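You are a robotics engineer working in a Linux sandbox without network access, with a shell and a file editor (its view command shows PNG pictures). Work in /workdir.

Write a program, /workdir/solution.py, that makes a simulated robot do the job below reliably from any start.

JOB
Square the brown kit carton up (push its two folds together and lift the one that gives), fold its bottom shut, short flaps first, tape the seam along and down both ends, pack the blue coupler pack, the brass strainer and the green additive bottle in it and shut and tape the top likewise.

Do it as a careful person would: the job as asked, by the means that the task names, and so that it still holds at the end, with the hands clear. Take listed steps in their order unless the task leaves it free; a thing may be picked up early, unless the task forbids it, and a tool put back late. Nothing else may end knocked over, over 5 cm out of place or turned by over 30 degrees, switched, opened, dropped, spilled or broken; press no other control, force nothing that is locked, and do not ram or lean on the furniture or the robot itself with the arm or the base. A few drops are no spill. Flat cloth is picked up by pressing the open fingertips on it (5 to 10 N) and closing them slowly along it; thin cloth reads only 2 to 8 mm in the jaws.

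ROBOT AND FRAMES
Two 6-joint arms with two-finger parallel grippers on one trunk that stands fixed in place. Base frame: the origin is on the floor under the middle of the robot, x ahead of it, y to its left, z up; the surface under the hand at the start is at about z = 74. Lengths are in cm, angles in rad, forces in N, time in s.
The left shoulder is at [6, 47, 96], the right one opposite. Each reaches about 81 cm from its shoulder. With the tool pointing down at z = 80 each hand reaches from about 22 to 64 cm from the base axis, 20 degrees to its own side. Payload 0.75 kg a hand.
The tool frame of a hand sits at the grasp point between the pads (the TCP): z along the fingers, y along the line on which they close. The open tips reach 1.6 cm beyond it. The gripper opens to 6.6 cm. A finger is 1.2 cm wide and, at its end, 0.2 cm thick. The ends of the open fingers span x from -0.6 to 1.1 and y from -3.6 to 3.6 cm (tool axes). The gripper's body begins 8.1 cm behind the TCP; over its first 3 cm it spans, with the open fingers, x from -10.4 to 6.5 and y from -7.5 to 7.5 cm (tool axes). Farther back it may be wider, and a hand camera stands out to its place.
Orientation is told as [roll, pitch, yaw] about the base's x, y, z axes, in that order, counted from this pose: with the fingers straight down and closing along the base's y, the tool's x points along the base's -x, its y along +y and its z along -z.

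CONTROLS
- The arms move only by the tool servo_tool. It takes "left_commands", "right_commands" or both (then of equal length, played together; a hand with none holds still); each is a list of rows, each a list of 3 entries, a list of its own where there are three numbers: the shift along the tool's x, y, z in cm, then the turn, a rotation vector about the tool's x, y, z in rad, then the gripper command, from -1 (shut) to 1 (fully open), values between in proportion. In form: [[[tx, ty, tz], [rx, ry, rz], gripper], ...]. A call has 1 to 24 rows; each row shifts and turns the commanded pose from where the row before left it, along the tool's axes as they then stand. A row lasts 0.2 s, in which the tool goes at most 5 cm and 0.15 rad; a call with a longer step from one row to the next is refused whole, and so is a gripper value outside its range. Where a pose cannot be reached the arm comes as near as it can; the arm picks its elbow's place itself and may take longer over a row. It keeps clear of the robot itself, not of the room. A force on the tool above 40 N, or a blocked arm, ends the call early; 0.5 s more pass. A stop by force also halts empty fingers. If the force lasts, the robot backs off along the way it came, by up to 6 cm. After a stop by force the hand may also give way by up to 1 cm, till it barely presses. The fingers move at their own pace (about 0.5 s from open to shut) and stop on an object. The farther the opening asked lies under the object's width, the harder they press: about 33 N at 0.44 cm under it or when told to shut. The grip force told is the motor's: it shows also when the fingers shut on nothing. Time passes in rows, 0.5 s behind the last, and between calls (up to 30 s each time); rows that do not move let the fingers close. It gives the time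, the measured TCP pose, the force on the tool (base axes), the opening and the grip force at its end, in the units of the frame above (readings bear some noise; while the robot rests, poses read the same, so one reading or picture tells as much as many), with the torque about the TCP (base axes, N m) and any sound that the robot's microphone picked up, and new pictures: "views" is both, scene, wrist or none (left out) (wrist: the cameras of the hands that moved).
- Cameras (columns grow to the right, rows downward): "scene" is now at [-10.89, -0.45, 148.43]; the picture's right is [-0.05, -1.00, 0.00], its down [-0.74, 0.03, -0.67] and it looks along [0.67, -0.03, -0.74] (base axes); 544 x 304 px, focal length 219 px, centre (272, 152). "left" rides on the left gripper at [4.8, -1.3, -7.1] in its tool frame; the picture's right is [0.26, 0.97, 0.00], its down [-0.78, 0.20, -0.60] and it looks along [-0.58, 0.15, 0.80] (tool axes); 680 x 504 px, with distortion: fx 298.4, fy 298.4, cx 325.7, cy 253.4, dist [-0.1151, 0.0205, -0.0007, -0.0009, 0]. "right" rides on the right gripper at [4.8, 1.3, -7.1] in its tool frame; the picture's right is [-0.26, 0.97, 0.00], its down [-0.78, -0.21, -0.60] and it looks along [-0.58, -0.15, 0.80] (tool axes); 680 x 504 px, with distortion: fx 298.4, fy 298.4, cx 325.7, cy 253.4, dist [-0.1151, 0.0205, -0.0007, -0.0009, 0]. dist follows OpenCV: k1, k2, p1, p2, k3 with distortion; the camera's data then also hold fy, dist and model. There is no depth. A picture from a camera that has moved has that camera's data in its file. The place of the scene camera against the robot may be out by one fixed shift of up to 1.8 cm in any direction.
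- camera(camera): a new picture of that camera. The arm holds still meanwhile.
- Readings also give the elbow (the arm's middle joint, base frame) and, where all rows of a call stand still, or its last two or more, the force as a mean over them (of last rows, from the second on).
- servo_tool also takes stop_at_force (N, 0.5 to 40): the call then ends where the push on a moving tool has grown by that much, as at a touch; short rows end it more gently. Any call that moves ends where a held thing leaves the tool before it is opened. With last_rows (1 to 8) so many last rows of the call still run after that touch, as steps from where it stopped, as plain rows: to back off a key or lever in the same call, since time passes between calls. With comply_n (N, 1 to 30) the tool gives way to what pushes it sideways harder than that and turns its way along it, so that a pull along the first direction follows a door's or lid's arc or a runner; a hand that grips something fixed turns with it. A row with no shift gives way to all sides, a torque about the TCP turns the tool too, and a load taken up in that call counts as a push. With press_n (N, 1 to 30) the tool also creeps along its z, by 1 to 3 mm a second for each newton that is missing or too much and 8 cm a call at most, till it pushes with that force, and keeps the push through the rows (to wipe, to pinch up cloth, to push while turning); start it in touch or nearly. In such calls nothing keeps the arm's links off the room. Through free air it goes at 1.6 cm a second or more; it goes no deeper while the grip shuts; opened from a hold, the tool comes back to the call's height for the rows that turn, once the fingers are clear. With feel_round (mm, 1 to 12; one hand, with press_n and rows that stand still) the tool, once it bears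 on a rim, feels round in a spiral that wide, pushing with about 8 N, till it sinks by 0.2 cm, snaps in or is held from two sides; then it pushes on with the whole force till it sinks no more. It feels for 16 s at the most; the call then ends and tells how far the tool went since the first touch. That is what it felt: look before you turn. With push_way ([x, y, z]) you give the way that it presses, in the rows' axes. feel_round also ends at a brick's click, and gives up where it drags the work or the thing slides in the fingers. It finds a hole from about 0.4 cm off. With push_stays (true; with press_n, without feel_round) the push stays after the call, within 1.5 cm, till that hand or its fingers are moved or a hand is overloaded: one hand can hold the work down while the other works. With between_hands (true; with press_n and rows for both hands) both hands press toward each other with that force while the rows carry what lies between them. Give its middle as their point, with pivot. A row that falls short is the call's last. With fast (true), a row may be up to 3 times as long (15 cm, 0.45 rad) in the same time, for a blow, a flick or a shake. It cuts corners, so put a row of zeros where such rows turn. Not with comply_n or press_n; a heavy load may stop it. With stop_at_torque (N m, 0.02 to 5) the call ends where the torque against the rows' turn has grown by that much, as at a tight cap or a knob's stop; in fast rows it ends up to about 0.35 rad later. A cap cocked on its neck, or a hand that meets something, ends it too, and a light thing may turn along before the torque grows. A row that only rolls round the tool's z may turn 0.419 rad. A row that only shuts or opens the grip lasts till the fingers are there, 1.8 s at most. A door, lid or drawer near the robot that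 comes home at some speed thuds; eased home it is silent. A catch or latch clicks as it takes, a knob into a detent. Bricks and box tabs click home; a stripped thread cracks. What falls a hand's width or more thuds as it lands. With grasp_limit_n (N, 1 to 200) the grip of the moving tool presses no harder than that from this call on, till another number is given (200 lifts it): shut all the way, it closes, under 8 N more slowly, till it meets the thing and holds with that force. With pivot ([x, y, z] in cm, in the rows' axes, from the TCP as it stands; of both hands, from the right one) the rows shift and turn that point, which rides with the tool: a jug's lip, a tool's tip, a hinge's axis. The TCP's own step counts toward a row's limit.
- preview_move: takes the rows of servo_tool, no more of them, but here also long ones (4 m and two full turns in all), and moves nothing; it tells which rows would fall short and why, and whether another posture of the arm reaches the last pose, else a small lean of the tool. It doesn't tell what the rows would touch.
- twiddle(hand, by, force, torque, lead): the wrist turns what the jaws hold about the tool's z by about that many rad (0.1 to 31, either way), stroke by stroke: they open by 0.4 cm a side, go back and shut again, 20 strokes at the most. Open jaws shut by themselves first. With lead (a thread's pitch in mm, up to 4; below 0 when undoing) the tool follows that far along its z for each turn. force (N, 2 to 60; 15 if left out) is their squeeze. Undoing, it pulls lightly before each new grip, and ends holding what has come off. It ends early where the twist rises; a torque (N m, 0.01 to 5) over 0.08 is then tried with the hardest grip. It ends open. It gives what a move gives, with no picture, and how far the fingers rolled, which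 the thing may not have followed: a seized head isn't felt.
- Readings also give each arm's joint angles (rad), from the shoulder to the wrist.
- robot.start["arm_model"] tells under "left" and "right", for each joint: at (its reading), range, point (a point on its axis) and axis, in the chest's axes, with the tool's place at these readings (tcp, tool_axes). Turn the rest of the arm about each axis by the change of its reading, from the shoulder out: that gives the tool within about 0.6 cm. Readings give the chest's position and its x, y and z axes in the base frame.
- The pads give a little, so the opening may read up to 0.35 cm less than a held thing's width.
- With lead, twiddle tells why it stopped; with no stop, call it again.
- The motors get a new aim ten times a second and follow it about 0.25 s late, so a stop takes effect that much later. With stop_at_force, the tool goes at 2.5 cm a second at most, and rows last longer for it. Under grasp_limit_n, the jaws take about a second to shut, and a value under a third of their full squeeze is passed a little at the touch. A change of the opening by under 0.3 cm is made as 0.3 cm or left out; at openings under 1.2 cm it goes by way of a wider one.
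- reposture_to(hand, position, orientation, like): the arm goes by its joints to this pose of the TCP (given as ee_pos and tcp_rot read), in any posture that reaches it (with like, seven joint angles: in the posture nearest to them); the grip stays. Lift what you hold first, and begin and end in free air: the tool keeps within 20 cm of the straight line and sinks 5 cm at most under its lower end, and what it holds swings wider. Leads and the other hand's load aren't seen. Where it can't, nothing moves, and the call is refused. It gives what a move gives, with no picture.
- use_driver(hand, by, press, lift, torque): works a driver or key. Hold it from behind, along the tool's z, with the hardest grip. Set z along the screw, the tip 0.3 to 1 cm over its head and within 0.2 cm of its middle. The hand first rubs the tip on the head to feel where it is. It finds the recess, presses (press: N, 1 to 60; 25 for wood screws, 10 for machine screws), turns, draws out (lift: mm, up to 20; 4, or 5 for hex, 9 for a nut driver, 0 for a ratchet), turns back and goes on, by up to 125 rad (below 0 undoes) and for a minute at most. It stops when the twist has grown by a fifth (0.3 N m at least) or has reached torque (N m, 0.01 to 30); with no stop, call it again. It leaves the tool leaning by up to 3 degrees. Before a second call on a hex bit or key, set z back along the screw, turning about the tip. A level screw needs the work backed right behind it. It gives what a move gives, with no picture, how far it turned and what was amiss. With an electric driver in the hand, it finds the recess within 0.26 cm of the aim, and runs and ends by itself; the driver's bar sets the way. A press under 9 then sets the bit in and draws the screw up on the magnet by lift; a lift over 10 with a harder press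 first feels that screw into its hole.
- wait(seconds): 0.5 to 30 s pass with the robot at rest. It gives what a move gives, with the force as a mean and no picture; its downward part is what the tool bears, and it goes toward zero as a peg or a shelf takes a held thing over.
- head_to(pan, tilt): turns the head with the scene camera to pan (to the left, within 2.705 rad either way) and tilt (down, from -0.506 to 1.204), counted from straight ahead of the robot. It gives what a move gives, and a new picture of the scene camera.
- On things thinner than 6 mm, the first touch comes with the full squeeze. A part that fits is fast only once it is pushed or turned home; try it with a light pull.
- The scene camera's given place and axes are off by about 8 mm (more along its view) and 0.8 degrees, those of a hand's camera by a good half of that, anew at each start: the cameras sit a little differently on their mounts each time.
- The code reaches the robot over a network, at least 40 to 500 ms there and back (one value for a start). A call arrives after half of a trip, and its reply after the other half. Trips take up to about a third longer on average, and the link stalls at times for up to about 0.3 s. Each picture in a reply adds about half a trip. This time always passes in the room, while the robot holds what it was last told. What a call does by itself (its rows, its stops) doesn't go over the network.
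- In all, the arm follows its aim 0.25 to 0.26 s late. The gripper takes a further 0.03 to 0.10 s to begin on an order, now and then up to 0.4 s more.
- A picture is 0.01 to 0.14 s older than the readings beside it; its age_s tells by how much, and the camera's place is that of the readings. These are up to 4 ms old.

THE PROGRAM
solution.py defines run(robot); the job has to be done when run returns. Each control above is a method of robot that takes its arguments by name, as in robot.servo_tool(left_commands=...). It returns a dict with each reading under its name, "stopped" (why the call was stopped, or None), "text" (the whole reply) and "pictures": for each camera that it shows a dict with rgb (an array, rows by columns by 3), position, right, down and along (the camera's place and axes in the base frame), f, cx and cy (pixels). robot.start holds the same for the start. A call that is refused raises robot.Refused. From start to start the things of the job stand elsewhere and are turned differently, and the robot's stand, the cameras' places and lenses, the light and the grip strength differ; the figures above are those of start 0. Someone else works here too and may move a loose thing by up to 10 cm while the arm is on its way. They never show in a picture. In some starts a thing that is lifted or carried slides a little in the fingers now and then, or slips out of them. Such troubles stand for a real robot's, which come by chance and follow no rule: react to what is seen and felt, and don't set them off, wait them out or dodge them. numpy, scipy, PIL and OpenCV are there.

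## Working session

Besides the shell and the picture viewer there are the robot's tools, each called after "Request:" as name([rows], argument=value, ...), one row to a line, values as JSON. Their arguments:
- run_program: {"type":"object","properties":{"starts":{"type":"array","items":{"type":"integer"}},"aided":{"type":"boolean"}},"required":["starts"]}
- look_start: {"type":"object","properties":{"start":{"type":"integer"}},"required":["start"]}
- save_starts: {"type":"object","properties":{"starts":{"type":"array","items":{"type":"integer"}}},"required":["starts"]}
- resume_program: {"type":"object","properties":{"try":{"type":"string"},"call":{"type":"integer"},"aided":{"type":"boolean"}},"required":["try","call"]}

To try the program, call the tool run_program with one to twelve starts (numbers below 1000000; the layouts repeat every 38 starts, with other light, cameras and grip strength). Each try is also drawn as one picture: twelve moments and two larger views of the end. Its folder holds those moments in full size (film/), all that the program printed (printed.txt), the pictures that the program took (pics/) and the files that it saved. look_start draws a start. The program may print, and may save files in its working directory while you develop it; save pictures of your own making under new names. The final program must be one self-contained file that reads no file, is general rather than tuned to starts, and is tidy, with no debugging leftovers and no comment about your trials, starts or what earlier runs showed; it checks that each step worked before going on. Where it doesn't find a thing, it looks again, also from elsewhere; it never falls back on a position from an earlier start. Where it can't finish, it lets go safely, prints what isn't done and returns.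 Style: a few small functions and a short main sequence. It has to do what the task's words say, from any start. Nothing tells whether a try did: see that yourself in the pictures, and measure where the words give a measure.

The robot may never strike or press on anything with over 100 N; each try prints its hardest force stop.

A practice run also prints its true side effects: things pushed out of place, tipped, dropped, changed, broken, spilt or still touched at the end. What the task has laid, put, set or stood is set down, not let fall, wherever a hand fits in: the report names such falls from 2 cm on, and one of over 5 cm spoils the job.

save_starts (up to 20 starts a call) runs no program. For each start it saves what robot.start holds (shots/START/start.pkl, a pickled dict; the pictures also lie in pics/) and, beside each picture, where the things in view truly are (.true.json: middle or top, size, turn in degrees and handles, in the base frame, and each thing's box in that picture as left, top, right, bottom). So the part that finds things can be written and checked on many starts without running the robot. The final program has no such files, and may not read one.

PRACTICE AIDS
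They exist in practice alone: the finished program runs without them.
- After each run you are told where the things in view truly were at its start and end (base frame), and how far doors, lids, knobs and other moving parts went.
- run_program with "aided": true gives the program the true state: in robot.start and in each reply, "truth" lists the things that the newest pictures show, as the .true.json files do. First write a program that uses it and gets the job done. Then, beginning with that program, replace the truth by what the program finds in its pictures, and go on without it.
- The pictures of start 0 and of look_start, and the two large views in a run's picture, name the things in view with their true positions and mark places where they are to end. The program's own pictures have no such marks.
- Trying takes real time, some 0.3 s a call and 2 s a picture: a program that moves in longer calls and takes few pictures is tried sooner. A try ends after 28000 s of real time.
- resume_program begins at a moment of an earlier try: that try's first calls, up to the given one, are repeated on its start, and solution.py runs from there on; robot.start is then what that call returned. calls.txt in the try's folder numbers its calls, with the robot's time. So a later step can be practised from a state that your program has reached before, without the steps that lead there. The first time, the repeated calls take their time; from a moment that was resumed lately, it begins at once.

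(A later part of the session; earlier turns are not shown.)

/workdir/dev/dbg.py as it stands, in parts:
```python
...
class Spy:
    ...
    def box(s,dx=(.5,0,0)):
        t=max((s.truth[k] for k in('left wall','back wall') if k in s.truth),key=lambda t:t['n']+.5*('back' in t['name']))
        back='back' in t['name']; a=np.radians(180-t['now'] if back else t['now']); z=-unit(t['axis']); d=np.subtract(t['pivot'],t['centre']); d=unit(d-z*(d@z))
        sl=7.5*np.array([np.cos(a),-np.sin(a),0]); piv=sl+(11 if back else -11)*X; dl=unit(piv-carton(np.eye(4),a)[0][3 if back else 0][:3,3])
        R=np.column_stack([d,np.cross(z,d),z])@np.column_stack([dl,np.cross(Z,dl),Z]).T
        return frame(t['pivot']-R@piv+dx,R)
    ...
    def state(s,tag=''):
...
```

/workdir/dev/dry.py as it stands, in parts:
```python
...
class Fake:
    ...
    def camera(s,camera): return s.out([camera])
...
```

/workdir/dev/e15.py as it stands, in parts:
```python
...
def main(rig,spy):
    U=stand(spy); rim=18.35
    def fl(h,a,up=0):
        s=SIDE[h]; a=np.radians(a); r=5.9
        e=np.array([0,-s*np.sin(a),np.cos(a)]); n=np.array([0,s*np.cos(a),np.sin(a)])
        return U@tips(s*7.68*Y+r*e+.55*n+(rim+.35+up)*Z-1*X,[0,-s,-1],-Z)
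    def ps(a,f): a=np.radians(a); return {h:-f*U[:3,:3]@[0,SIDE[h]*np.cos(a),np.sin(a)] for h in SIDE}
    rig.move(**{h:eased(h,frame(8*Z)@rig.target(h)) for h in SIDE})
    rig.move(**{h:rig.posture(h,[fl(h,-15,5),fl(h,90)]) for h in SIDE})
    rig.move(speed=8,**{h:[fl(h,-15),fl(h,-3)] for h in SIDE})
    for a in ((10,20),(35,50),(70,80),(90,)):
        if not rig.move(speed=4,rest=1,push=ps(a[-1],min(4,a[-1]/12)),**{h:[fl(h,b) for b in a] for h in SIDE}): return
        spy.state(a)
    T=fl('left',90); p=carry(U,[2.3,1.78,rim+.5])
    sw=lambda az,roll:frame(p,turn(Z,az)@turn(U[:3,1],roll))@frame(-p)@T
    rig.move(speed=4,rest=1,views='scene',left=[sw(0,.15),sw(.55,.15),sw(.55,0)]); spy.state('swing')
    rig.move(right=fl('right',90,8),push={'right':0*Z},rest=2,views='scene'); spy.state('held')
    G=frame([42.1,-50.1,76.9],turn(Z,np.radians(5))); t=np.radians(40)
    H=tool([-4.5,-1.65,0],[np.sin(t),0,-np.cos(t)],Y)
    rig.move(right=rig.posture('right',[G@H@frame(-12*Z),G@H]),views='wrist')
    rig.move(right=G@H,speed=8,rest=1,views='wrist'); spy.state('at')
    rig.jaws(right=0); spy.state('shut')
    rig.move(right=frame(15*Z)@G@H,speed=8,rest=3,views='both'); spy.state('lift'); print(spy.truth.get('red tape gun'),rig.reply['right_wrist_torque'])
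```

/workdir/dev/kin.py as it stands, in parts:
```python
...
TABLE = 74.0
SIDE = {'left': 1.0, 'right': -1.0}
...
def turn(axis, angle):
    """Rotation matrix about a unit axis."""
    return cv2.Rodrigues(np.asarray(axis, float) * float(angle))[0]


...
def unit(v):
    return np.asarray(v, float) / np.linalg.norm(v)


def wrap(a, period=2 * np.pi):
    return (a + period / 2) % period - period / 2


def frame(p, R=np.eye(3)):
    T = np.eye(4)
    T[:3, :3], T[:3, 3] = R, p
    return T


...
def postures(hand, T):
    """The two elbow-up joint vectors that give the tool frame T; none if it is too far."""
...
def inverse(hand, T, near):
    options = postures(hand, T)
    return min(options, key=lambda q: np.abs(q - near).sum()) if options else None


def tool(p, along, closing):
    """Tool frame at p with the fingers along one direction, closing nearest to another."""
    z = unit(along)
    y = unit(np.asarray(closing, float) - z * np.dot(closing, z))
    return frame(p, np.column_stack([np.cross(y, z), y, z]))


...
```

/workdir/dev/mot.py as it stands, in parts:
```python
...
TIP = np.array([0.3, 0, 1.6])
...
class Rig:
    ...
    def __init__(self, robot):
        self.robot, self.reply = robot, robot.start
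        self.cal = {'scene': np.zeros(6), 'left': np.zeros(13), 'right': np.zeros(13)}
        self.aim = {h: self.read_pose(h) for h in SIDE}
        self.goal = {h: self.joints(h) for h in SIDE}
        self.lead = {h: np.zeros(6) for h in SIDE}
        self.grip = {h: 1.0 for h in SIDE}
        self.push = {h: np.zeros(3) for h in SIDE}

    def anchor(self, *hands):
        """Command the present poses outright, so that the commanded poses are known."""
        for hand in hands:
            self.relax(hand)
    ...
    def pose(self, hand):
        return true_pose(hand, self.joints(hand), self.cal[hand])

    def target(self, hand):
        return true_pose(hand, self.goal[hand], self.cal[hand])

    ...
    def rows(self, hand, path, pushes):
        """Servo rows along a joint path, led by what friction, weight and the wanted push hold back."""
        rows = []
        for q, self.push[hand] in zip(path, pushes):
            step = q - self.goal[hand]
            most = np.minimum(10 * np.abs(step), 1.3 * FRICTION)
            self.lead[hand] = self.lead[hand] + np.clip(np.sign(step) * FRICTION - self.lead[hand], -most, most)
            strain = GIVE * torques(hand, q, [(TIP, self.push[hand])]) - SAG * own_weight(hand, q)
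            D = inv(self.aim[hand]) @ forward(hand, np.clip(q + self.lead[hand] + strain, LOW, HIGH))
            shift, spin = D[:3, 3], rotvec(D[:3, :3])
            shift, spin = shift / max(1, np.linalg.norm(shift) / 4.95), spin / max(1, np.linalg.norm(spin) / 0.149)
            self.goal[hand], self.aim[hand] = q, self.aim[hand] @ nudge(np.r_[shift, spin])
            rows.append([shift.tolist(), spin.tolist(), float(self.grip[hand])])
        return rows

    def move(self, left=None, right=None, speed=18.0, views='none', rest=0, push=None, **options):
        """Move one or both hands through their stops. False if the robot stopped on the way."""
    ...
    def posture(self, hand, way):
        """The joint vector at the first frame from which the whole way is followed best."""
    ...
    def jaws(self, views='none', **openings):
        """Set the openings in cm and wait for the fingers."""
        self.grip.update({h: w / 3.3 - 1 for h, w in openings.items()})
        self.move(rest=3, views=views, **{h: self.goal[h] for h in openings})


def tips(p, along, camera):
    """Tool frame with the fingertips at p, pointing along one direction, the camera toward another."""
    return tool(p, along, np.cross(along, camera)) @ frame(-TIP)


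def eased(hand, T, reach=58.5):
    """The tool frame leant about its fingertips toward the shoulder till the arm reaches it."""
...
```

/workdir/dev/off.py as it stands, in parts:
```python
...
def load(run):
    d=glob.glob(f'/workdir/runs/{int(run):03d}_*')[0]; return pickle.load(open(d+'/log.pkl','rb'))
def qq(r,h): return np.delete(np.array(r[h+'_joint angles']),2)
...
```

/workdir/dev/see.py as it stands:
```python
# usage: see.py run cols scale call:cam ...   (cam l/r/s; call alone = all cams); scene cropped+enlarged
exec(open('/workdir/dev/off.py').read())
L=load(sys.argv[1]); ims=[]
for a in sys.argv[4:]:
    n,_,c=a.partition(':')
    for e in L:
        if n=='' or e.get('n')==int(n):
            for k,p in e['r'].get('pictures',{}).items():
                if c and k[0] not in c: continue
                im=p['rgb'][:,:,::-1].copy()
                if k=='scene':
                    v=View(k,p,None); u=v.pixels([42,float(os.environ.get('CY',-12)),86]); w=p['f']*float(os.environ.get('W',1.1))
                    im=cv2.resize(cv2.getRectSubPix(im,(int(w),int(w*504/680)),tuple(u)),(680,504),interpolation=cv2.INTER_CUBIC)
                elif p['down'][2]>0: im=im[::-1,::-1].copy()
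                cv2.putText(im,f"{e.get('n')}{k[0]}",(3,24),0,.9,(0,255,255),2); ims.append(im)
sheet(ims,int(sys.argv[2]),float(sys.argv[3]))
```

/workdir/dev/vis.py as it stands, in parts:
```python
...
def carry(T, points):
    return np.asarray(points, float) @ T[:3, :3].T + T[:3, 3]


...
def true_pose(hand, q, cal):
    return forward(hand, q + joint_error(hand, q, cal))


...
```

```bash
cd /workdir
cat > dev/e16.py <<'E'
def stand(spy):
    T=spy.box(); return frame([T[0,3],T[1,3],TABLE],turn(Z,wrap(np.arctan2(T[1,0],T[0,0])+.8,np.pi)-.8))
def main(rig,spy):
    U=stand(spy); top=18.9; t=np.radians(40)
    H=tool([-4.3,-1.65,0],[np.sin(t),0,-np.cos(t)],Y)
    def gun(s,z,tilt):
        a=np.radians(tilt); return U@tool([s,0,top+z],-Y,[np.cos(a),0,np.sin(a)])@frame([-14.15,5.05,0])@H
    def st(tag):
        spy.state(tag); print('     tq',rig.reply['right_wrist_torque'],spy.truth['red tape gun']['handles'],[k for k in spy.truth if 'tape' in k and 'gun' not in k])
    rig.move(left=rig.target('left'),push={'left':-9*Z})
    rig.move(right=[frame([0,12,14])@rig.target('right'),gun(18,3,0)],speed=12)
    rig.move(right=gun(14.5,-4.5,-3),speed=6,rest=1,views='both'); st('near')
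    rig.move(right=gun(12.3,-4.5,-3),speed=3,rest=2,views='both'); st('press')
    rig.move(right=gun(12.3,-.3,-3),speed=3,rest=1,views='both'); st('up')
    rig.move(right=[gun(12.1,.7,0),gun(11.2,1.1,2),gun(9,1.1,5)],speed=3,rest=1,views='both'); st('over')
    rig.move(right=gun(6,1.1,8),speed=3,rest=1,views='both'); st('along'); spy.camera(camera='left')
E
./mk -r 37 115 e16 | grep -v tq | tail -8
```

```text
resume runs/037_start19 115
  WARN 117 right {'limit[3]'}
dry ok
```

```bash
cd /workdir; python3 - <<'E'
exec(open('dev/off.py').read())
U=frame([39.8,-6.7,74],turn(Z,np.radians(-24))); t=np.radians(40)
H=tool([-4.3,-1.65,0],[np.sin(t),0,-np.cos(t)],Y)
def gun(s,z,tilt,top):
    a=np.radians(tilt); return U@tool([s,0,top+z],-Y,[np.cos(a),0,np.sin(a)])@frame([-14.15,5.05,0])@H
print(qq(load(37)[-1]['r'],'right'))
for top in (18.9,11.5):
  for a in ((18,3,0),(12.3,-4.5,-3),(6,1,8),(0,1,25),(-11,1,45),(-12.5,-5,55),(-15,-5,20)):
    T=gun(*a,top); print(a,T[:3,3],carry(T,-20*Z),*postures('right',T))
E
```

```text
[-0.31 -0.28  2.55 -2.29 -0.3   1.94]
(18, 3, 0) [ 59.35 -15.4  114.35] [ 53.12 -29.4  127.21] [0.36 0.61 0.63 0.61 1.27 2.36] [ 0.36  0.61  0.63 -2.53 -1.27 -0.78]
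(12.3, -4.5, -3) [ 55.02 -13.48 106.65] [ 49.4  -27.75 119.48] [0.42 0.41 1.21 0.72 0.95 2.17] [ 0.42  0.41  1.21 -2.42 -0.95 -0.97]
(6, 1, 8) [ 46.01  -9.47 112.64] [ 38.15 -22.73 125.37] [0.65 0.15 1.4  0.42 0.79 2.4 ] [ 0.65  0.15  1.4  -2.72 -0.79 -0.74]
(0, 1, 25) [ 35.49  -4.78 112.06] [ 24.3  -16.57 123.71] [ 1.03 -0.01  1.66 -0.33  0.58  3.  ] [ 1.03 -0.01  1.66  2.81 -0.58 -0.14]
(-11, 1, 45) [ 20.03   2.1  109.35] [  5.49  -8.2  118.44] [ 1.58  0.12  1.67 -1.15  0.94 -2.56] [ 1.58  0.12  1.67  2.   -0.94  0.59]
(-12.5, -5, 55) [ 16.36   3.74 101.27] [  0.5   -5.97 108.64] [ 1.7   0.31  1.75 -1.4   1.04 -2.29] [ 1.7   0.31  1.75  1.74 -1.04  0.85]
(-15, -5, 20) [ 23.25   0.67 106.4 ] [ 13.   -11.54 118.48] [ 1.38  0.04  1.78 -0.75  0.6  -2.61] [ 1.38  0.04  1.78  2.4  -0.6   0.53]
(18, 3, 0) [ 59.35 -15.4  106.95] [ 53.12 -29.4  119.81] [0.36 0.53 1.01 0.69 1.03 2.16] [ 0.36  0.53  1.01 -2.45 -1.03 -0.98]
(12.3, -4.5, -3) [ 55.02 -13.48  99.25] [ 49.4  -27.75 112.08] [0.42 0.46 1.39 0.85 0.79 1.97] [ 0.42  0.46  1.39 -2.29 -0.79 -1.17]
(6, 1, 8) [ 46.01  -9.47 105.24] [ 38.15 -22.73 117.97] [0.65 0.17 1.62 0.56 0.58 2.22] [ 0.65  0.17  1.62 -2.58 -0.58 -0.92]
(0, 1, 25) [ 35.49  -4.78 104.66] [ 24.3  -16.57 116.31] [ 1.03  0.04  1.85 -0.53  0.36 -3.06] [ 1.03  0.04  1.85  2.61 -0.36  0.08]
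(-11, 1, 45) [ 20.03   2.1  101.95] [  5.49  -8.2  111.04] [ 1.58  0.2   1.82 -1.32  0.86 -2.28] [ 1.58  0.2   1.82  1.82 -0.86  0.87]
(-12.5, -5, 55) [16.36  3.74 93.87] [  0.5   -5.97 101.24] [ 1.7   0.45  1.82 -1.52  1.02 -2.05] [ 1.7   0.45  1.82  1.62 -1.02  1.09]
(-15, -5, 20) [23.25  0.67 99.  ] [ 13.   -11.54 111.08] [ 1.38  0.12  1.93 -1.07  0.45 -2.24] [ 1.38  0.12  1.93  2.07 -0.45  0.9 ]
```

```bash
cd /workdir
python3 - <<'E'
s=open('dev/e16.py').read()
s=s.replace("[-4.3,-1.65,0],[np.sin(t),0,-np.cos(t)],Y)","[-5,-1.65,0],[np.sin(t),0,-np.cos(t)],-Y)")
s=s.replace("""    rig.move(right=[frame([0,12,14])@rig.target('right'),gun(18,3,0)],speed=12)
""","""    G=frame([42.1,-50.1,76.9],turn(Z,np.radians(5)))
    rig.move(right=rig.posture('right',[frame(22*Z)@G@H@frame(-6*Z),G@H]))
    rig.move(right=[G@H@frame(-6*Z),G@H],speed=8,rest=1,views='both'); spy.state('at')
    rig.jaws(right=0)
    rig.move(right=frame([3,0,20])@G@H,speed=8,rest=3); spy.state('lift')
    rig.move(right=postures('right',gun(17,3,0))[0],speed=12)
""").replace("spy.truth['red tape gun']['handles']","spy.truth.get('red tape gun',{}).get('handles')")
open('dev/e16.py','w').write(s)
import pickle
print([j['range'] for j in pickle.load(open('shots/0/start.pkl','rb'))['arm_model']['right']['joints']])
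E
./mk -r 37 111 e16 | grep -v tq | tail -8
```

```text
resume runs/037_start19 111
  WARN 115 right {'plate'}
dry okTraceback (most recent call last):
  File "<stdin>", line 13, in <module>
KeyError: 'joints'
```

```bash
cd /workdir; sed -i 's/frame(22\*Z)@G@H@frame(-6\*Z)/frame(22*Z)@G@H/; s/\[G@H@frame(-6\*Z),G@H\]/G@H/' dev/e16.py; ./mk -r 37 111 e16 | grep -v tq | tail -8; python3 -c "
import pickle
print(str(pickle.load(open('shots/0/start.pkl','rb'))['arm_model']['right'])[:1100])"
```

```text
resume runs/037_start19 111
dry ok
{'at': [0.88907, 0.20717, 0.0, 1.30516, 0.00175, 1.63764, 0.88663], 'range': [[-3.05433, 3.05433], [-1.81514, 1.22173], [0.0, 0.0], [0.03491, 3.10669], [-3.05433, 3.05433], [-1.8326, 2.19911], [-3.05433, 3.05433]], 'point': [[6.0, -47.0, -4.81], [6.0, -47.0, 0.0], [6.0, -47.0, 0.0], [13.56, -37.68, 28.13], [26.14, -22.18, 29.3], [32.43, -14.43, 29.89], [32.36, -14.48, 19.41]], 'axis': [[0.0, 0.0, 1.0], [-0.7765, 0.6301, 0.0], [0.0, 0.0, 0.0], [-0.7765, 0.6301, 0.0], [0.629, 0.7752, 0.0584], [-0.7766, 0.63, 0.0018], [-0.0067, -0.0054, -1.0]], 'slides': [False, False, False, False, False, False, False], 'tcp': [32.3, -14.54, 9.91], 'tool_axes': [[-1.0, -0.0018, 0.0059], [-0.0018, 1.0, -0.0054], [-0.0059, -0.0054, -1.0]]}
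```

Request:
resume_program(try="037_start19", call=111, aided=true)

```text
start 19: the program ran to its end; ended at 272 s after 14 calls; force stops 0; side effects: kit carton back bottom is still touched; kit carton front bottom is still touched; kit gun is still touched; picture: runs/038_start19/film.png
truly, at the start (base frame, cm): brown kit carton middle [40.0, -7.5, 74.2], turned -90.0 degrees; blue coupler pack middle [53.9, 27.3, 75.7], turned -37.0 degrees; brown kit carton inside top [35.0, -7.5, 81.8], turned -90.0 degrees; brass strainer middle [57.4, 8.2, 75.2], turned 121.0 degrees; green additive bottle middle [30.4, 18.5, 77.9], turned 127.0 degrees; brown kit carton left bottom flap middle [31.0, -4.0, 74.8], turned to 0.0 degrees (shut 90.0, open 0.0); brown kit carton front bottom flap middle [30.6, -7.5, 74.2], turned to 0.0 degrees (shut 90.0, open 0.0); brown kit carton back bottom flap middle [30.6, -22.5, 75.1], turned to 0.0 degrees (shut 90.0, open 0.0); brown kit carton left wall middle [40.0, -4.0, 74.8], turned to 2.0 degrees (shut 90.0, open 0.0); brown kit carton back wall middle [40.0, -22.5, 75.1], turned to 178.0 degrees (shut 90.0, open 0.0); brown kit carton left top flap middle [49.0, -4.0, 74.8], turned to 0.0 degrees (shut 90.0, open 0.0); brown kit carton front top flap middle [49.4, -7.5, 74.2], turned to 0.0 degrees (shut 90.0, open 0.0); brown kit carton back top flap middle [49.4, -22.5, 75.1], turned to 0.0 degrees (shut 90.0, open 0.0)
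truly, at the end (base frame, cm): brown kit carton middle [34.9, -13.1, 87.1], turned -25.0 degrees; blue coupler pack middle [53.9, 27.3, 75.7], turned -37.0 degrees; brown kit carton inside top [38.1, -6.2, 92.1], turned -25.0 degrees; brass strainer middle [57.4, 8.2, 75.2], turned 121.0 degrees; green additive bottle middle [27.7, 21.8, 77.9], turned 117.0 degrees; brown kit carton back bottom flap middle [39.7, -2.6, 92.8], turned to 88.5 degrees (shut 90.0, open 0.0); brown kit carton front bottom flap middle [36.5, -9.7, 92.8], turned to 88.7 degrees (shut 90.0, open 0.0); brown kit carton left bottom flap middle [31.4, -3.1, 92.1], turned to 93.4 degrees (shut 90.0, open 0.0); red tape gun middle [49.4, -11.7, 108.4], turned -25.0 degrees; brown kit carton back wall middle [41.3, 0.8, 87.1], turned to 90.1 degrees (shut 90.0, open 0.0); brown kit carton left wall middle [27.9, -1.5, 87.1], turned to 89.9 degrees (shut 90.0, open 0.0); brown kit carton left top flap middle [27.9, -1.5, 78.2], turned to -0.2 degrees (shut 90.0, open 0.0); brown kit carton front top flap middle [34.9, -13.1, 77.8], turned to 0.9 degrees (shut 90.0, open 0.0); leaflet middle [77.9, -15.0, 87.3], turned -90.0 degrees
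truly, parts that move: brown kit carton left bottom flap turns from 90 (shut) to 0 (open) degrees: 0 at the start, 0 to 93.5 on the way, 93.4 at the end; brown kit carton front bottom flap turns from 90 (shut) to 0 (open) degrees: 0 at the start, 0 to 90.4 on the way, 88.7 at the end; brown kit carton back bottom flap turns from 90 (shut) to 0 (open) degrees: 0 at the start, -0.1 to 90.2 on the way, 88.5 at the end; brown kit carton left wall turns from 90 (shut) to 0 (open) degrees: 2 at the start, 2 to 89.9 on the way, 89.9 at the end; brown kit carton back wall turns from 90 (shut) to 0 (open) degrees: 178 at the start, 90.1 to 178 on the way, 90.1 at the end; brown kit carton left top flap turns from 90 (shut) to 0 (open) degrees: 0 at the start, -0.2 to 0 on the way, -0.2 at the end; brown kit carton front top flap turns from 90 (shut) to 0 (open) degrees: 0 at the start, 0 to 1.5 on the way, 0.9 at the end; brown kit carton back top flap turns from 90 (shut) to 0 (open) degrees: 0 at the start, -0.4 to 0.8 on the way, 0.2 at the end
115 at bab=87 frb=88 leb=93 lew=87 riw=87 ton[36.2, -13.7, 87.1] y-24 t90 |l [37.  -4.7 95. ] e[-0.1  0.1  0.4] F[ 3. -3.  6.] w6.60 |r [ 37.4 -52.3  76.9] e[ 0.2 -0.1 -0. ] F[-1. -0.  4.] w6.60
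117 lift bab=87 frb=88 gun[44.4, -50.1, 96.5] y6 t1 leb=93 lew=88 riw=88 ton[36.2, -13.7, 87.1] y-24 t90 |l [37.  -4.7 95. ] e[-0.   0.2  0.4] F[ 3. -2.  6.] w6.60 |r [ 40.1 -52.1  96.4] e[-0.1  0.1 -0.5] F[ 1. -1. -7.] w2.17
120 near bab=87 frb=88 gun[58.1, -15.5, 101.0] y171 t89 leb=93 lew=88 rib=94 riw=88 ton[36.2, -13.7, 87.1] y-24 t90 |l [36.9 -4.6 94.9] e[-0.1  0.2  0.3] F[ 2. -2.  6.] w6.60 |r [ 57.4 -14.5 105.9] e[ 0.2  0.  -1.4] F[ 8.  3. -2.] w2.17
     tq [-0.05, 0.12, 0.09] [[57.1, -14.8, 110.4]] []
121 press bab=87 frb=88 gun[56.2, -14.6, 101.1] y171 t89 leb=93 lew=88 rib=94 riw=88 ton[36.2, -13.7, 87.1] y-24 t90 |l [36.9 -4.6 94.9] e[-0.1  0.2  0.3] F[ 2. -0.  7.] w6.60 |r [ 55.5 -13.8 106. ] e[ 0.3 -0.1 -1.4] F[ 7.  2. -3.] w2.17
     tq [-0.11, 0.04, 0.06] [[55.2, -14.0, 110.5]] []
122 up bab=87 frb=88 gun[56.1, -14.6, 105.6] y172 t89 leb=93 lew=88 riw=88 ton[36.2, -13.7, 87.1] y-24 t90 |l [36.9 -4.6 95. ] e[-0.1  0.2  0.4] F[ 2. -2.  6.] w6.60 |r [ 55.4 -13.6 110.6] e[ 0.2  0.1 -1. ] F[-3. -3. -7.] w2.17
     tq [0.08, -0.08, -0.04] [[55.0, -13.9, 115.0]] []
  MSG 123 heard rip
123 over bab=87 frb=88 gun[52.6, -13.3, 108.1] y-25 t90 leb=93 lew=88 riw=88 ton[36.2, -13.7, 87.1] y-24 t90 |l [36.9 -4.6 95. ] e[-0.1  0.2  0.4] F[-1.  2.  7.] w6.58 |r [ 50.9 -12.  112.6] e[ 1.1 -0.8 -0.7] F[11.  0. -1.] w2.19
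     tq [-0.34, -0.72, 0.03] [[49.6, -11.9, 117.0]] []
124 along bab=88 frb=88 gun[49.4, -11.7, 108.4] y-25 t90 leb=93 lew=89 riw=89 ton[34.9, -13.1, 87.1] y-25 t90 |l [36.7 -4.7 95. ] e[-0.3  0.1  0.4] F[-1. -1.  7.] w6.57 |r [ 47.2 -10.2 112.7] e[ 1.1 -0.7 -0.7] F[10.  1. -0.] w2.29
     tq [-0.3, -0.68, 0.0] [[45.4, -9.9, 116.9]] []
```

```bash
cd /workdir; CY=-5 W=.9 python3 dev/see.py 38 3 0.66 121 123:r 124 125
```

```text
(no output)
```

View /workdir/tmp/a.png

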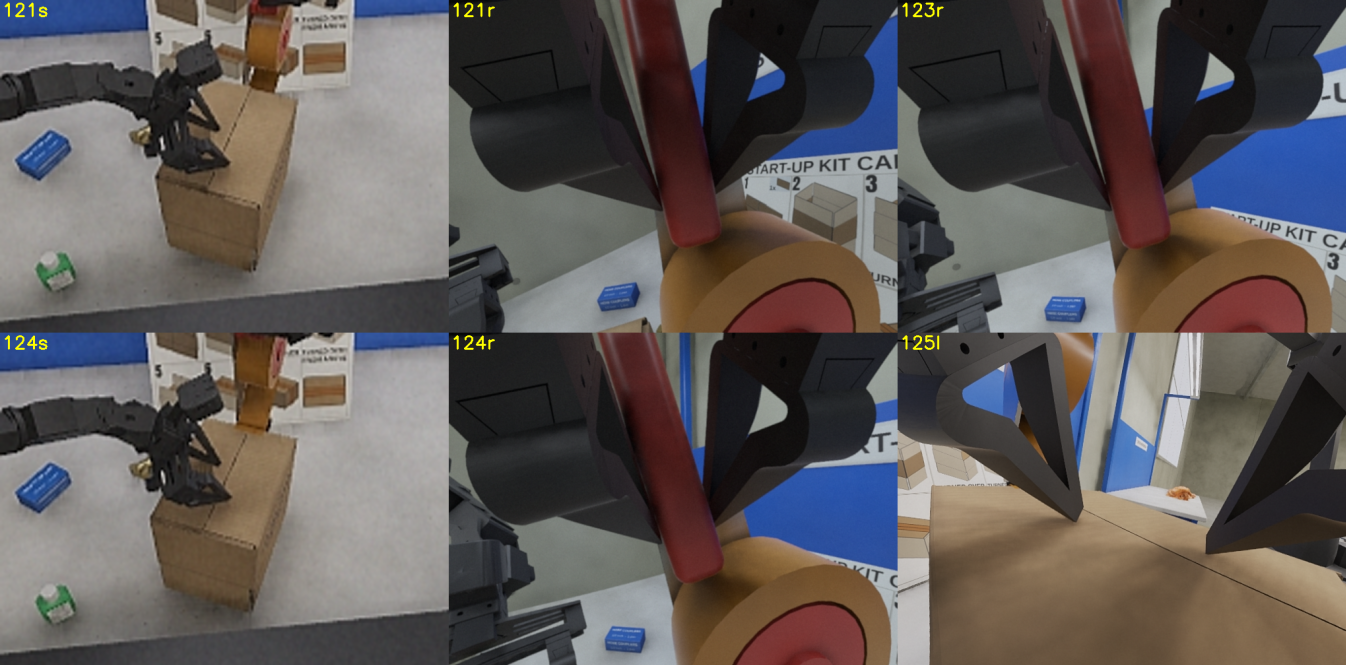

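```bash
cd /workdir; cat > dev/guncalls.py <<'E'
exec(open('dev/off.py').read())
t=np.radians(40); H=tool([-5,-1.65,0],[np.sin(t),0,-np.cos(t)],-Y)
U=frame([39.8,-6.7,74+18.9],turn(Z,np.radians(-24)))
for e in load(sys.argv[1])[1:]:
    r=e['r']
    if 'right_ee_pos' not in r or e['n']<int(sys.argv[2]): continue
    t={t['name']:t for t in r['truth']}.get('red tape gun')
    q=qq(r,'right'); cal=e['rig']['cal']['right']; G=lambda q:inv(U)@true_pose('right',q,cal)@inv(H)
    ro=lambda q:carry(G(q),[14.15,-5.05,0])
    o=[e['n'],'goal',ro(e['rig']['goal']['right']).round(1),'read',ro(q).round(1),(1000*(inverse('right',e['rig']['aim']['right'],q)-q)).astype(int),np.round(U[:3,:3].T@r['right_wrist_force']),U[:3,:3].T@r['right_wrist_torque']]
    if t: o+=['inhand',*carry(inv(U@G(q)),np.array([t['centre'],t['handles'][0]])+[.5,0,0]).round(1)]
    print(*o,r.get('heard',''))
E
python3 dev/guncalls.py 38 115
```

```text
115 goal [ 34.6 -36.3 -16. ] read [ 34.8 -36.3 -16. ] [ 0 -1 -4  9  9 -4] [-1. -1.  4.] [-0.06  0.08 -0.04] inhand [-0.1  0.1  0. ] [-9.4 -1.6  0.1] 
116 goal [ 34.6 -36.3 -16. ] read [ 34.8 -36.3 -16. ] [ 2 -5 -4  7  1  0] [-3. -0.  4.] [-0.2   0.24  0.02] inhand [-0.1  0.1  0. ] [-9.5 -1.7  0.1] 
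117 goal [ 37.3 -35.    4. ] read [ 37.1 -34.8   3.3] [  4 -34 -19  -9   0  24] [ 2.  0. -7.] [-0.25  0.15 -0.06] inhand [-0.  -0.1  0.1] [-9.5 -1.8  0.1] 
118 goal [16.1 -1.1  8.5] read [16.1 -1.4  7.8] [  3 -11 -20  13  -2   1] [-4. -4. -6.] [-0.07 -0.15 -0.04] inhand [-0.1  0.1  0.2] [-9.5 -1.6  0.3] 
119 goal [17.1  1.1  3.7] read [16.9  0.9  3.2] [  4 -18 -13   8  -7 -11] [-7. -5. -8.] [ 0.02 -0.01 -0.07] inhand [-0.1  0.2  0.3] [-9.5 -1.7  0.3] 
120 goal [14.7 -0.1 -4.5] read [14.6 -0.4 -5.9] [  2 -64   1  14 -12  -4] [ 6.  6. -2.] [-0.09  0.09  0.09] inhand [-0.2  0.2  0.3] [-9.5 -1.6  0.3] 
121 goal [12.5 -0.1 -4.5] read [12.5 -0.4 -5.8] [  7 -66   6   5 -16   3] [ 5.  4. -3.] [-0.12 -0.01  0.06] inhand [-0.2  0.1  0.2] [-9.5 -1.7  0.2] 
122 goal [12.5 -0.1 -0.3] read [12.5 -0.3 -1.2] [  1 -23 -13  13  -3   0] [-2. -4. -7.] [ 0.11 -0.04 -0.04] inhand [-0.1  0.2  0.3] [-9.4 -1.7  0.3] 
123 goal [ 9.2 -0.   1.1] read [11.4 -0.7  0.3] [ 20 -53   6  22  -5  42] [ 9.  5. -1.] [-0.02 -0.8   0.03] inhand [-0.2  0.3  0.2] [-9.4 -1.8  0.3] rip
124 goal [ 6.2 -0.   1.1] read [ 8.3 -0.6  0.4] [ 20 -53   7  17  -8  44] [ 9.  5. -0.] [ 0.   -0.74  0.  ] inhand [-0.2  0.6  0.2] [-9.3 -2.2  0.3] 
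```

```bash
cd /workdir; cat > dev/e17.py <<'E'
def main(rig,spy):
    rig.grip.update(right=1); rig.push['right']=np.zeros(3)
    az=unit([30,39,0]); 
    P=lambda p,l:tips(p,[*(np.tan(np.radians(l))*az[:2]),-1],-az)
    c=lambda:np.array(spy.truth['back wall']['pivot'])
    rig.move(right=frame(10*Z)@rig.target('right'),left=frame(14*Z)@rig.target('left'))
    for k,(l,s) in enumerate([(0,1),(8,1),(15,1),(25,1),(35,1),(45,1),(8,-1),(15,-1),(25,-1),(33,-1)]):
        if s<0: az=unit([1,.1,0])
        P=lambda p:tips(p,[*(np.tan(np.radians(l))*az[:2]),-1],-s*az)
        p=np.array([38,-6,75.1]); d=Y*3*(-1)**k
        rig.move(right=rig.posture('right',[P(p+4*Z)])); rig.move(right=P(p),speed=5); rig.move(right=P(p-.1*Z),speed=.3,push={'right':-10*Z}); a=c(); t0=rig.pose('right')[:3,3]
        rig.move(right=P(p-.1*Z+d),speed=3,rest=1); print(l,s,c()-a,rig.pose('right')[:3,3]-t0,rig.reply['right_wrist_force'])
        rig.move(right=P(p+3*Z+d),push={'right':0*Z})
E
NODRY=1 ./mk -r 20 44 e17 | tail -8
```

```text
resume runs/020_start19 44
```

Request:
resume_program(try="020_start19", call=44, aided=true)

```text
start 19: the program ran to its end; ended at 167 s after 51 calls; force stops 0; side effects: none; picture: runs/039_start19/film.png
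truly, at the start (base frame, cm): brown kit carton middle [40.0, -7.5, 74.2], turned -90.0 degrees; blue coupler pack middle [53.9, 27.3, 75.7], turned -37.0 degrees; brown kit carton inside top [35.0, -7.5, 81.8], turned -90.0 degrees; brass strainer middle [57.4, 8.2, 75.2], turned 121.0 degrees; green additive bottle middle [30.4, 18.5, 77.9], turned 127.0 degrees; brown kit carton left bottom flap middle [31.0, -4.0, 74.8], turned to 0.0 degrees (shut 90.0, open 0.0); brown kit carton front bottom flap middle [30.6, -7.5, 74.2], turned to 0.0 degrees (shut 90.0, open 0.0); brown kit carton back bottom flap middle [30.6, -22.5, 75.1], turned to 0.0 degrees (shut 90.0, open 0.0); brown kit carton left wall middle [40.0, -4.0, 74.8], turned to 2.0 degrees (shut 90.0, open 0.0); brown kit carton back wall middle [40.0, -22.5, 75.1], turned to 178.0 degrees (shut 90.0, open 0.0); brown kit carton left top flap middle [49.0, -4.0, 74.8], turned to 0.0 degrees (shut 90.0, open 0.0); brown kit carton front top flap middle [49.4, -7.5, 74.2], turned to 0.0 degrees (shut 90.0, open 0.0); brown kit carton back top flap middle [49.4, -22.5, 75.1], turned to 0.0 degrees (shut 90.0, open 0.0)
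truly, at the end (base frame, cm): brown kit carton middle [40.2, 0.9, 74.2], turned -88.0 degrees; blue coupler pack middle [53.9, 27.3, 75.7], turned -37.0 degrees; brown kit carton inside top [35.2, 0.7, 81.8], turned -88.0 degrees; brass strainer middle [57.4, 8.2, 75.2], turned 121.0 degrees; green additive bottle middle [30.4, 18.5, 77.9], turned 127.0 degrees; brown kit carton back wall middle [40.8, -14.1, 75.1], turned to 178.0 degrees (shut 90.0, open 0.0); brown kit carton back bottom flap middle [31.4, -14.5, 75.1], turned to 0.3 degrees (shut 90.0, open 0.0); brown kit carton front bottom flap middle [30.8, 0.5, 74.2], turned to 0.0 degrees (shut 90.0, open 0.0); brown kit carton left wall middle [40.0, 4.4, 74.8], turned to 2.0 degrees (shut 90.0, open 0.0); brown kit carton left bottom flap middle [31.1, 4.0, 74.8], turned to 0.3 degrees (shut 90.0, open 0.0); brown kit carton back top flap middle [50.1, -13.7, 75.1], turned to 0.1 degrees (shut 90.0, open 0.0); brown kit carton front top flap middle [49.6, 1.2, 74.2], turned to 0.4 degrees (shut 90.0, open 0.0); brown kit carton left top flap middle [49.0, 4.7, 74.8], turned to -0.1 degrees (shut 90.0, open 0.0); red tape gun middle [41.6, -50.1, 76.9], turned 5.0 degrees; leaflet middle [77.9, -15.0, 87.3], turned -90.0 degrees
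truly, parts that move: brown kit carton left bottom flap turns from 90 (shut) to 0 (open) degrees: 0 at the start, 0 to 0.3 on the way, 0.3 at the end; brown kit carton front bottom flap turns from 90 (shut) to 0 (open) degrees: 0 at the start, 0 to 0.4 on the way, 0 at the end; brown kit carton back bottom flap turns from 90 (shut) to 0 (open) degrees: 0 at the start, 0 to 0.3 on the way, 0.3 at the end; brown kit carton left wall turns from 90 (shut) to 0 (open) degrees: 2 at the start, 2 to 5.9 on the way, 2 at the end; brown kit carton back wall turns from 90 (shut) to 0 (open) degrees: 178 at the start, 174.1 to 178 on the way, 178 at the end; brown kit carton left top flap turns from 90 (shut) to 0 (open) degrees: 0 at the start, -0.2 to 0 on the way, -0.1 at the end; brown kit carton front top flap turns from 90 (shut) to 0 (open) degrees: 0 at the start, 0 to 0.6 on the way, 0.4 at the end; brown kit carton back top flap turns from 90 (shut) to 0 (open) degrees: 0 at the start, -0.1 to 0.1 on the way, 0.1 at the end
  MSG 45 heard thud
0 1 [0.3 2.4 0. ] [0.26 2.51 0.02] [-3.7, -9.7, 14.1]
8 1 [ 0.  -2.5  0. ] [-0.3  -2.62 -0.01] [2.3, 6.6, 6.7]
15 1 [0.3 2.3 0. ] [ 0.62  2.39 -0.07] [-3.6, -9.7, 16.0]
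25 1 [-0.2 -2.7  0. ] [-0.28 -2.78 -0.05] [2.5, 7.3, 7.6]
35 1 [0.3 2.4 0. ] [0.44 2.34 0.05] [-2.2, -8.7, 19.0]
45 1 [0. 0. 0.] [-0.25 -3.22  0.  ] [1.4, 1.9, 8.3]
8 -1 [0.2 2.6 0. ] [ 0.39  2.56 -0.04] [-3.1, -9.2, 14.1]
15 -1 [ 0.1 -2.5 -0.1] [-0.12 -2.72  0.05] [2.3, 6.9, 6.3]
25 -1 [0.2 2.3 0. ] [ 0.57  2.28 -0.02] [-3.2, -10.6, 17.2]
33 -1 [-0.2 -2.7  0. ] [-0.33 -2.87  0.03] [1.5, 7.1, 7.9]
```

```bash
cd /workdir; cat > dev/e17.py <<'E'
def main(rig,spy):
    rig.grip.update(right=1); rig.push['right']=np.zeros(3)
    az=unit([30,39,0]); 
    c=lambda:np.array(spy.truth['back wall']['pivot'])
    rig.move(right=frame(10*Z)@rig.target('right'),left=frame(14*Z)@rig.target('left'))
    for l in (20,28,33,37,41,45,50,20,28,33,37,41,45):
        P=lambda p:tips(p,[*(np.tan(np.radians(l))*az[:2]),-1],-az)
        p=c()+[0,20,0]; p[2]=75.1
        rig.move(right=P(p+2*Z)); rig.move(right=P(p),speed=5); rig.move(right=P(p-.1*Z),speed=.3,push={'right':-10*Z}); o=[]
        for d in (2,0,2,0):
            a=c(); t0=rig.pose('right')[:3,3]
            rig.move(right=P(p-.1*Z+d*Y),speed=3,rest=1); o.append((c()-a)[1]/(rig.pose('right')[:3,3]-t0)[1])
        print(l,np.round(o,1),end=' ')
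        rig.move(right=P(p+2*Z),push={'right':0*Z})
E
NODRY=1 ./mk -r 20 44 e17 | tail -8
```

```text
resume runs/020_start19 44
```

Request:
resume_program(try="020_start19", call=44, aided=true)

```text
start 19: the program ran to its end; ended at 269 s after 108 calls; force stops 0; side effects: none; picture: runs/040_start19/film.png
truly, at the start (base frame, cm): brown kit carton middle [40.0, -7.5, 74.2], turned -90.0 degrees; blue coupler pack middle [53.9, 27.3, 75.7], turned -37.0 degrees; brown kit carton inside top [35.0, -7.5, 81.8], turned -90.0 degrees; brass strainer middle [57.4, 8.2, 75.2], turned 121.0 degrees; green additive bottle middle [30.4, 18.5, 77.9], turned 127.0 degrees; brown kit carton left bottom flap middle [31.0, -4.0, 74.8], turned to 0.0 degrees (shut 90.0, open 0.0); brown kit carton front bottom flap middle [30.6, -7.5, 74.2], turned to 0.0 degrees (shut 90.0, open 0.0); brown kit carton back bottom flap middle [30.6, -22.5, 75.1], turned to 0.0 degrees (shut 90.0, open 0.0); brown kit carton left wall middle [40.0, -4.0, 74.8], turned to 2.0 degrees (shut 90.0, open 0.0); brown kit carton back wall middle [40.0, -22.5, 75.1], turned to 178.0 degrees (shut 90.0, open 0.0); brown kit carton left top flap middle [49.0, -4.0, 74.8], turned to 0.0 degrees (shut 90.0, open 0.0); brown kit carton front top flap middle [49.4, -7.5, 74.2], turned to 0.0 degrees (shut 90.0, open 0.0); brown kit carton back top flap middle [49.4, -22.5, 75.1], turned to 0.0 degrees (shut 90.0, open 0.0)
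truly, at the end (base frame, cm): brown kit carton middle [39.7, -0.3, 74.2], turned -91.0 degrees; blue coupler pack middle [53.9, 27.3, 75.7], turned -37.0 degrees; brown kit carton inside top [34.8, -0.2, 81.8], turned -91.0 degrees; brass strainer middle [57.4, 8.2, 75.2], turned 121.0 degrees; green additive bottle middle [30.4, 18.5, 77.9], turned 127.0 degrees; brown kit carton back wall middle [39.5, -15.2, 75.1], turned to 178.0 degrees (shut 90.0, open 0.0); brown kit carton back bottom flap middle [30.2, -15.1, 75.1], turned to 0.3 degrees (shut 90.0, open 0.0); brown kit carton front bottom flap middle [30.4, -0.1, 74.2], turned to 0.1 degrees (shut 90.0, open 0.0); brown kit carton left wall middle [39.8, 3.3, 74.8], turned to 2.0 degrees (shut 90.0, open 0.0); brown kit carton back top flap middle [48.9, -15.4, 75.1], turned to 0.1 degrees (shut 90.0, open 0.0); brown kit carton left bottom flap middle [30.8, 3.4, 74.8], turned to 0.2 degrees (shut 90.0, open 0.0); brown kit carton left top flap middle [48.8, 3.1, 74.8], turned to -0.1 degrees (shut 90.0, open 0.0); leaflet middle [77.9, -15.0, 87.3], turned -90.0 degrees; red tape gun middle [41.6, -50.1, 76.9], turned 5.0 degrees
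truly, parts that move: brown kit carton left bottom flap turns from 90 (shut) to 0 (open) degrees: 0 at the start, 0 to 0.3 on the way, 0.2 at the end; brown kit carton front bottom flap turns from 90 (shut) to 0 (open) degrees: 0 at the start, 0 to 0.3 on the way, 0.1 at the end; brown kit carton back bottom flap turns from 90 (shut) to 0 (open) degrees: 0 at the start, 0 to 0.3 on the way, 0.3 at the end; brown kit carton left wall turns from 90 (shut) to 0 (open) degrees: 2 at the start, 2 to 2 on the way, 2 at the end; brown kit carton back wall turns from 90 (shut) to 0 (open) degrees: 178 at the start, 178 to 178 on the way, 178 at the end; brown kit carton left top flap turns from 90 (shut) to 0 (open) degrees: 0 at the start, -0.2 to 0 on the way, -0.1 at the end; brown kit carton front top flap turns from 90 (shut) to 0 (open) degrees: 0 at the start, 0 to 0 on the way, 0 at the end; brown kit carton back top flap turns from 90 (shut) to 0 (open) degrees: 0 at the start, -0.1 to 0.1 on the way, 0.1 at the end
  MSG 45 heard thud
20 [1.  1.  0.9 1. ] 28 [1. 1. 1. 1.] 33 [1.  0.9 1.  0.9] 37 [0.9 0.9 1.  1. ] 41 [0.9 0.9 0.9 1. ] 45 [ 0. -0.  0. -0.] 50 [ 0. -0.  0. -0.] 20 [1.1 1.  1.  0.9] 28 [1. 1. 1. 1.] 33 [1.  1.  1.  1.1]   MSG 131 right hand out of reach, approached as far as the arm can row 2 (row 2: the arm can't take that pose from this posture; short by 0.6 cm and 0.0 rad)
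37 [1.1 1.7 0.9 1. ] 41 [1.  0.9 0.9 0.9]   MSG 147 right hand out of reach, approached as far as the arm can row 3 (row 3: joint 6 at its end (1 is at the shoulder); short by 0.6 cm and 0.017 rad)
45 [ 1.1 -0.   0.  -0. ]
```

```bash
cd /workdir
python3 - <<'E'
s=open('dev/mot.py').read()
s=s.replace("""        self.push = {h: np.zeros(3) for h in SIDE}

""","""        self.push = {h: np.zeros(3) for h in SIDE}
        self.point = {h: TIP for h in SIDE}
        self.load = {h: [] for h in SIDE}

""")
s=s.replace("[(TIP, self.push[hand])])","[(self.point[hand], self.push[hand])] + self.load[hand])")
open('dev/mot.py','w').write(s)
E
cat > dev/e16.py <<'E'
def stand(spy):
    T=spy.box(); return frame([T[0,3],T[1,3],TABLE],turn(Z,wrap(np.arctan2(T[1,0],T[0,0])+.8,np.pi)-.8))
t=np.radians(40); H=tool([-4.6,-1.65,-.9],[np.sin(t),0,-np.cos(t)],-Y)
def main(rig,spy):
    U=stand(spy); rim=18.35; top=18.9
    def fl(h,a,up=0):
        s=SIDE[h]; l=np.radians(np.interp(a,[0,90],[55,34])); a=np.radians(a); r=5.9
        e=np.array([0,-s*np.sin(a),np.cos(a)]); n=np.array([0,s*np.cos(a),np.sin(a)])
        return U@tips(s*7.68*Y+r*e+.5*n+(rim+.35+up)*Z-3.5*X,[0,-s*np.tan(l),-1],-Z)
    def ps(a,f): a=np.radians(a); return {h:-f*U[:3,:3]@[0,SIDE[h]*np.cos(a),np.sin(a)] for h in SIDE}
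    rig.move(**{h:eased(h,frame(8*Z)@rig.target(h)) for h in SIDE})
    rig.move(**{h:rig.posture(h,[fl(h,-15,5),fl(h,90)]) for h in SIDE})
    rig.move(speed=8,**{h:[fl(h,-15),fl(h,-3)] for h in SIDE})
    for a in ((10,20,35),(50,70,80,90)):
        if not rig.move(speed=4,push=ps(a[-1],4),**{h:[fl(h,b) for b in a] for h in SIDE}): return
    T=fl('left',90); p=carry(U,[-.2,1.78,rim+.5])
    sw=lambda az,roll:frame(p,turn(Z,az)@turn(U[:3,1],roll))@frame(-p)@T
    rig.move(speed=4,rest=1,left=[sw(0,.15),sw(.55,.15),sw(.55,0)]); spy.state('swing')
    rig.move(left=sw(.55,0),push={'left':-13*Z})
    rig.move(right=fl('right',90,8),push={'right':0*Z}); spy.state('held')
    G=frame([42.1,-50.1,76.9],turn(Z,np.radians(5)))
    rig.move(right=rig.posture('right',[frame(22*Z)@G@H,G@H]))
    rig.move(right=G@H,speed=8,rest=1)
    rig.jaws(right=0)
    rig.load['right']=[(carry(inv(H),[3.3,0,0]),4.2*Z)]; rig.point['right']=carry(inv(H),[14.15,-5.05,0])
    rig.move(right=frame([3,0,20])@G@H,speed=8); U=stand(spy)
    def gun(s,z,tilt):
        a=np.radians(tilt); return U@tool([s,0,top+z],-Y,[np.cos(a),0,np.sin(a)])@frame([-14.15,5.05,0])@H
    rig.move(right=postures('right',gun(17,3,0))[0],speed=12)
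    rig.move(right=gun(14.5,-5.5,-3),speed=6,rest=1)
    rig.move(right=gun(12.2,-5,-3),speed=3,rest=2,views='scene',push={'right':-1.5*U[:3,0]}); spy.state('press')
    for z in (-3.5,-2,-.3): rig.move(right=gun(12.2,z,-3),speed=3,rest=1)
    rig.move(right=[gun(12.1,.9,0),gun(11.2,1.3,2),gun(9.5,1.2,5)],speed=3,rest=1,push={'right':-2*U[:3,0]}); spy.state('over')
    for s in (7,4): rig.move(right=gun(s,1.,8),speed=3,rest=1,views='scene',push={'right':-2*U[:3,0]-2*Z})
    spy.state('along'); spy.camera(camera='left')
E
sed -i 's/\[-5,-1.65,0\]/[-4.6,-1.65,-.9]/' dev/guncalls.py; ./mk -r 36 101 e16 | tail -8
```

```text
resume runs/036_start19 101
dry ok
```

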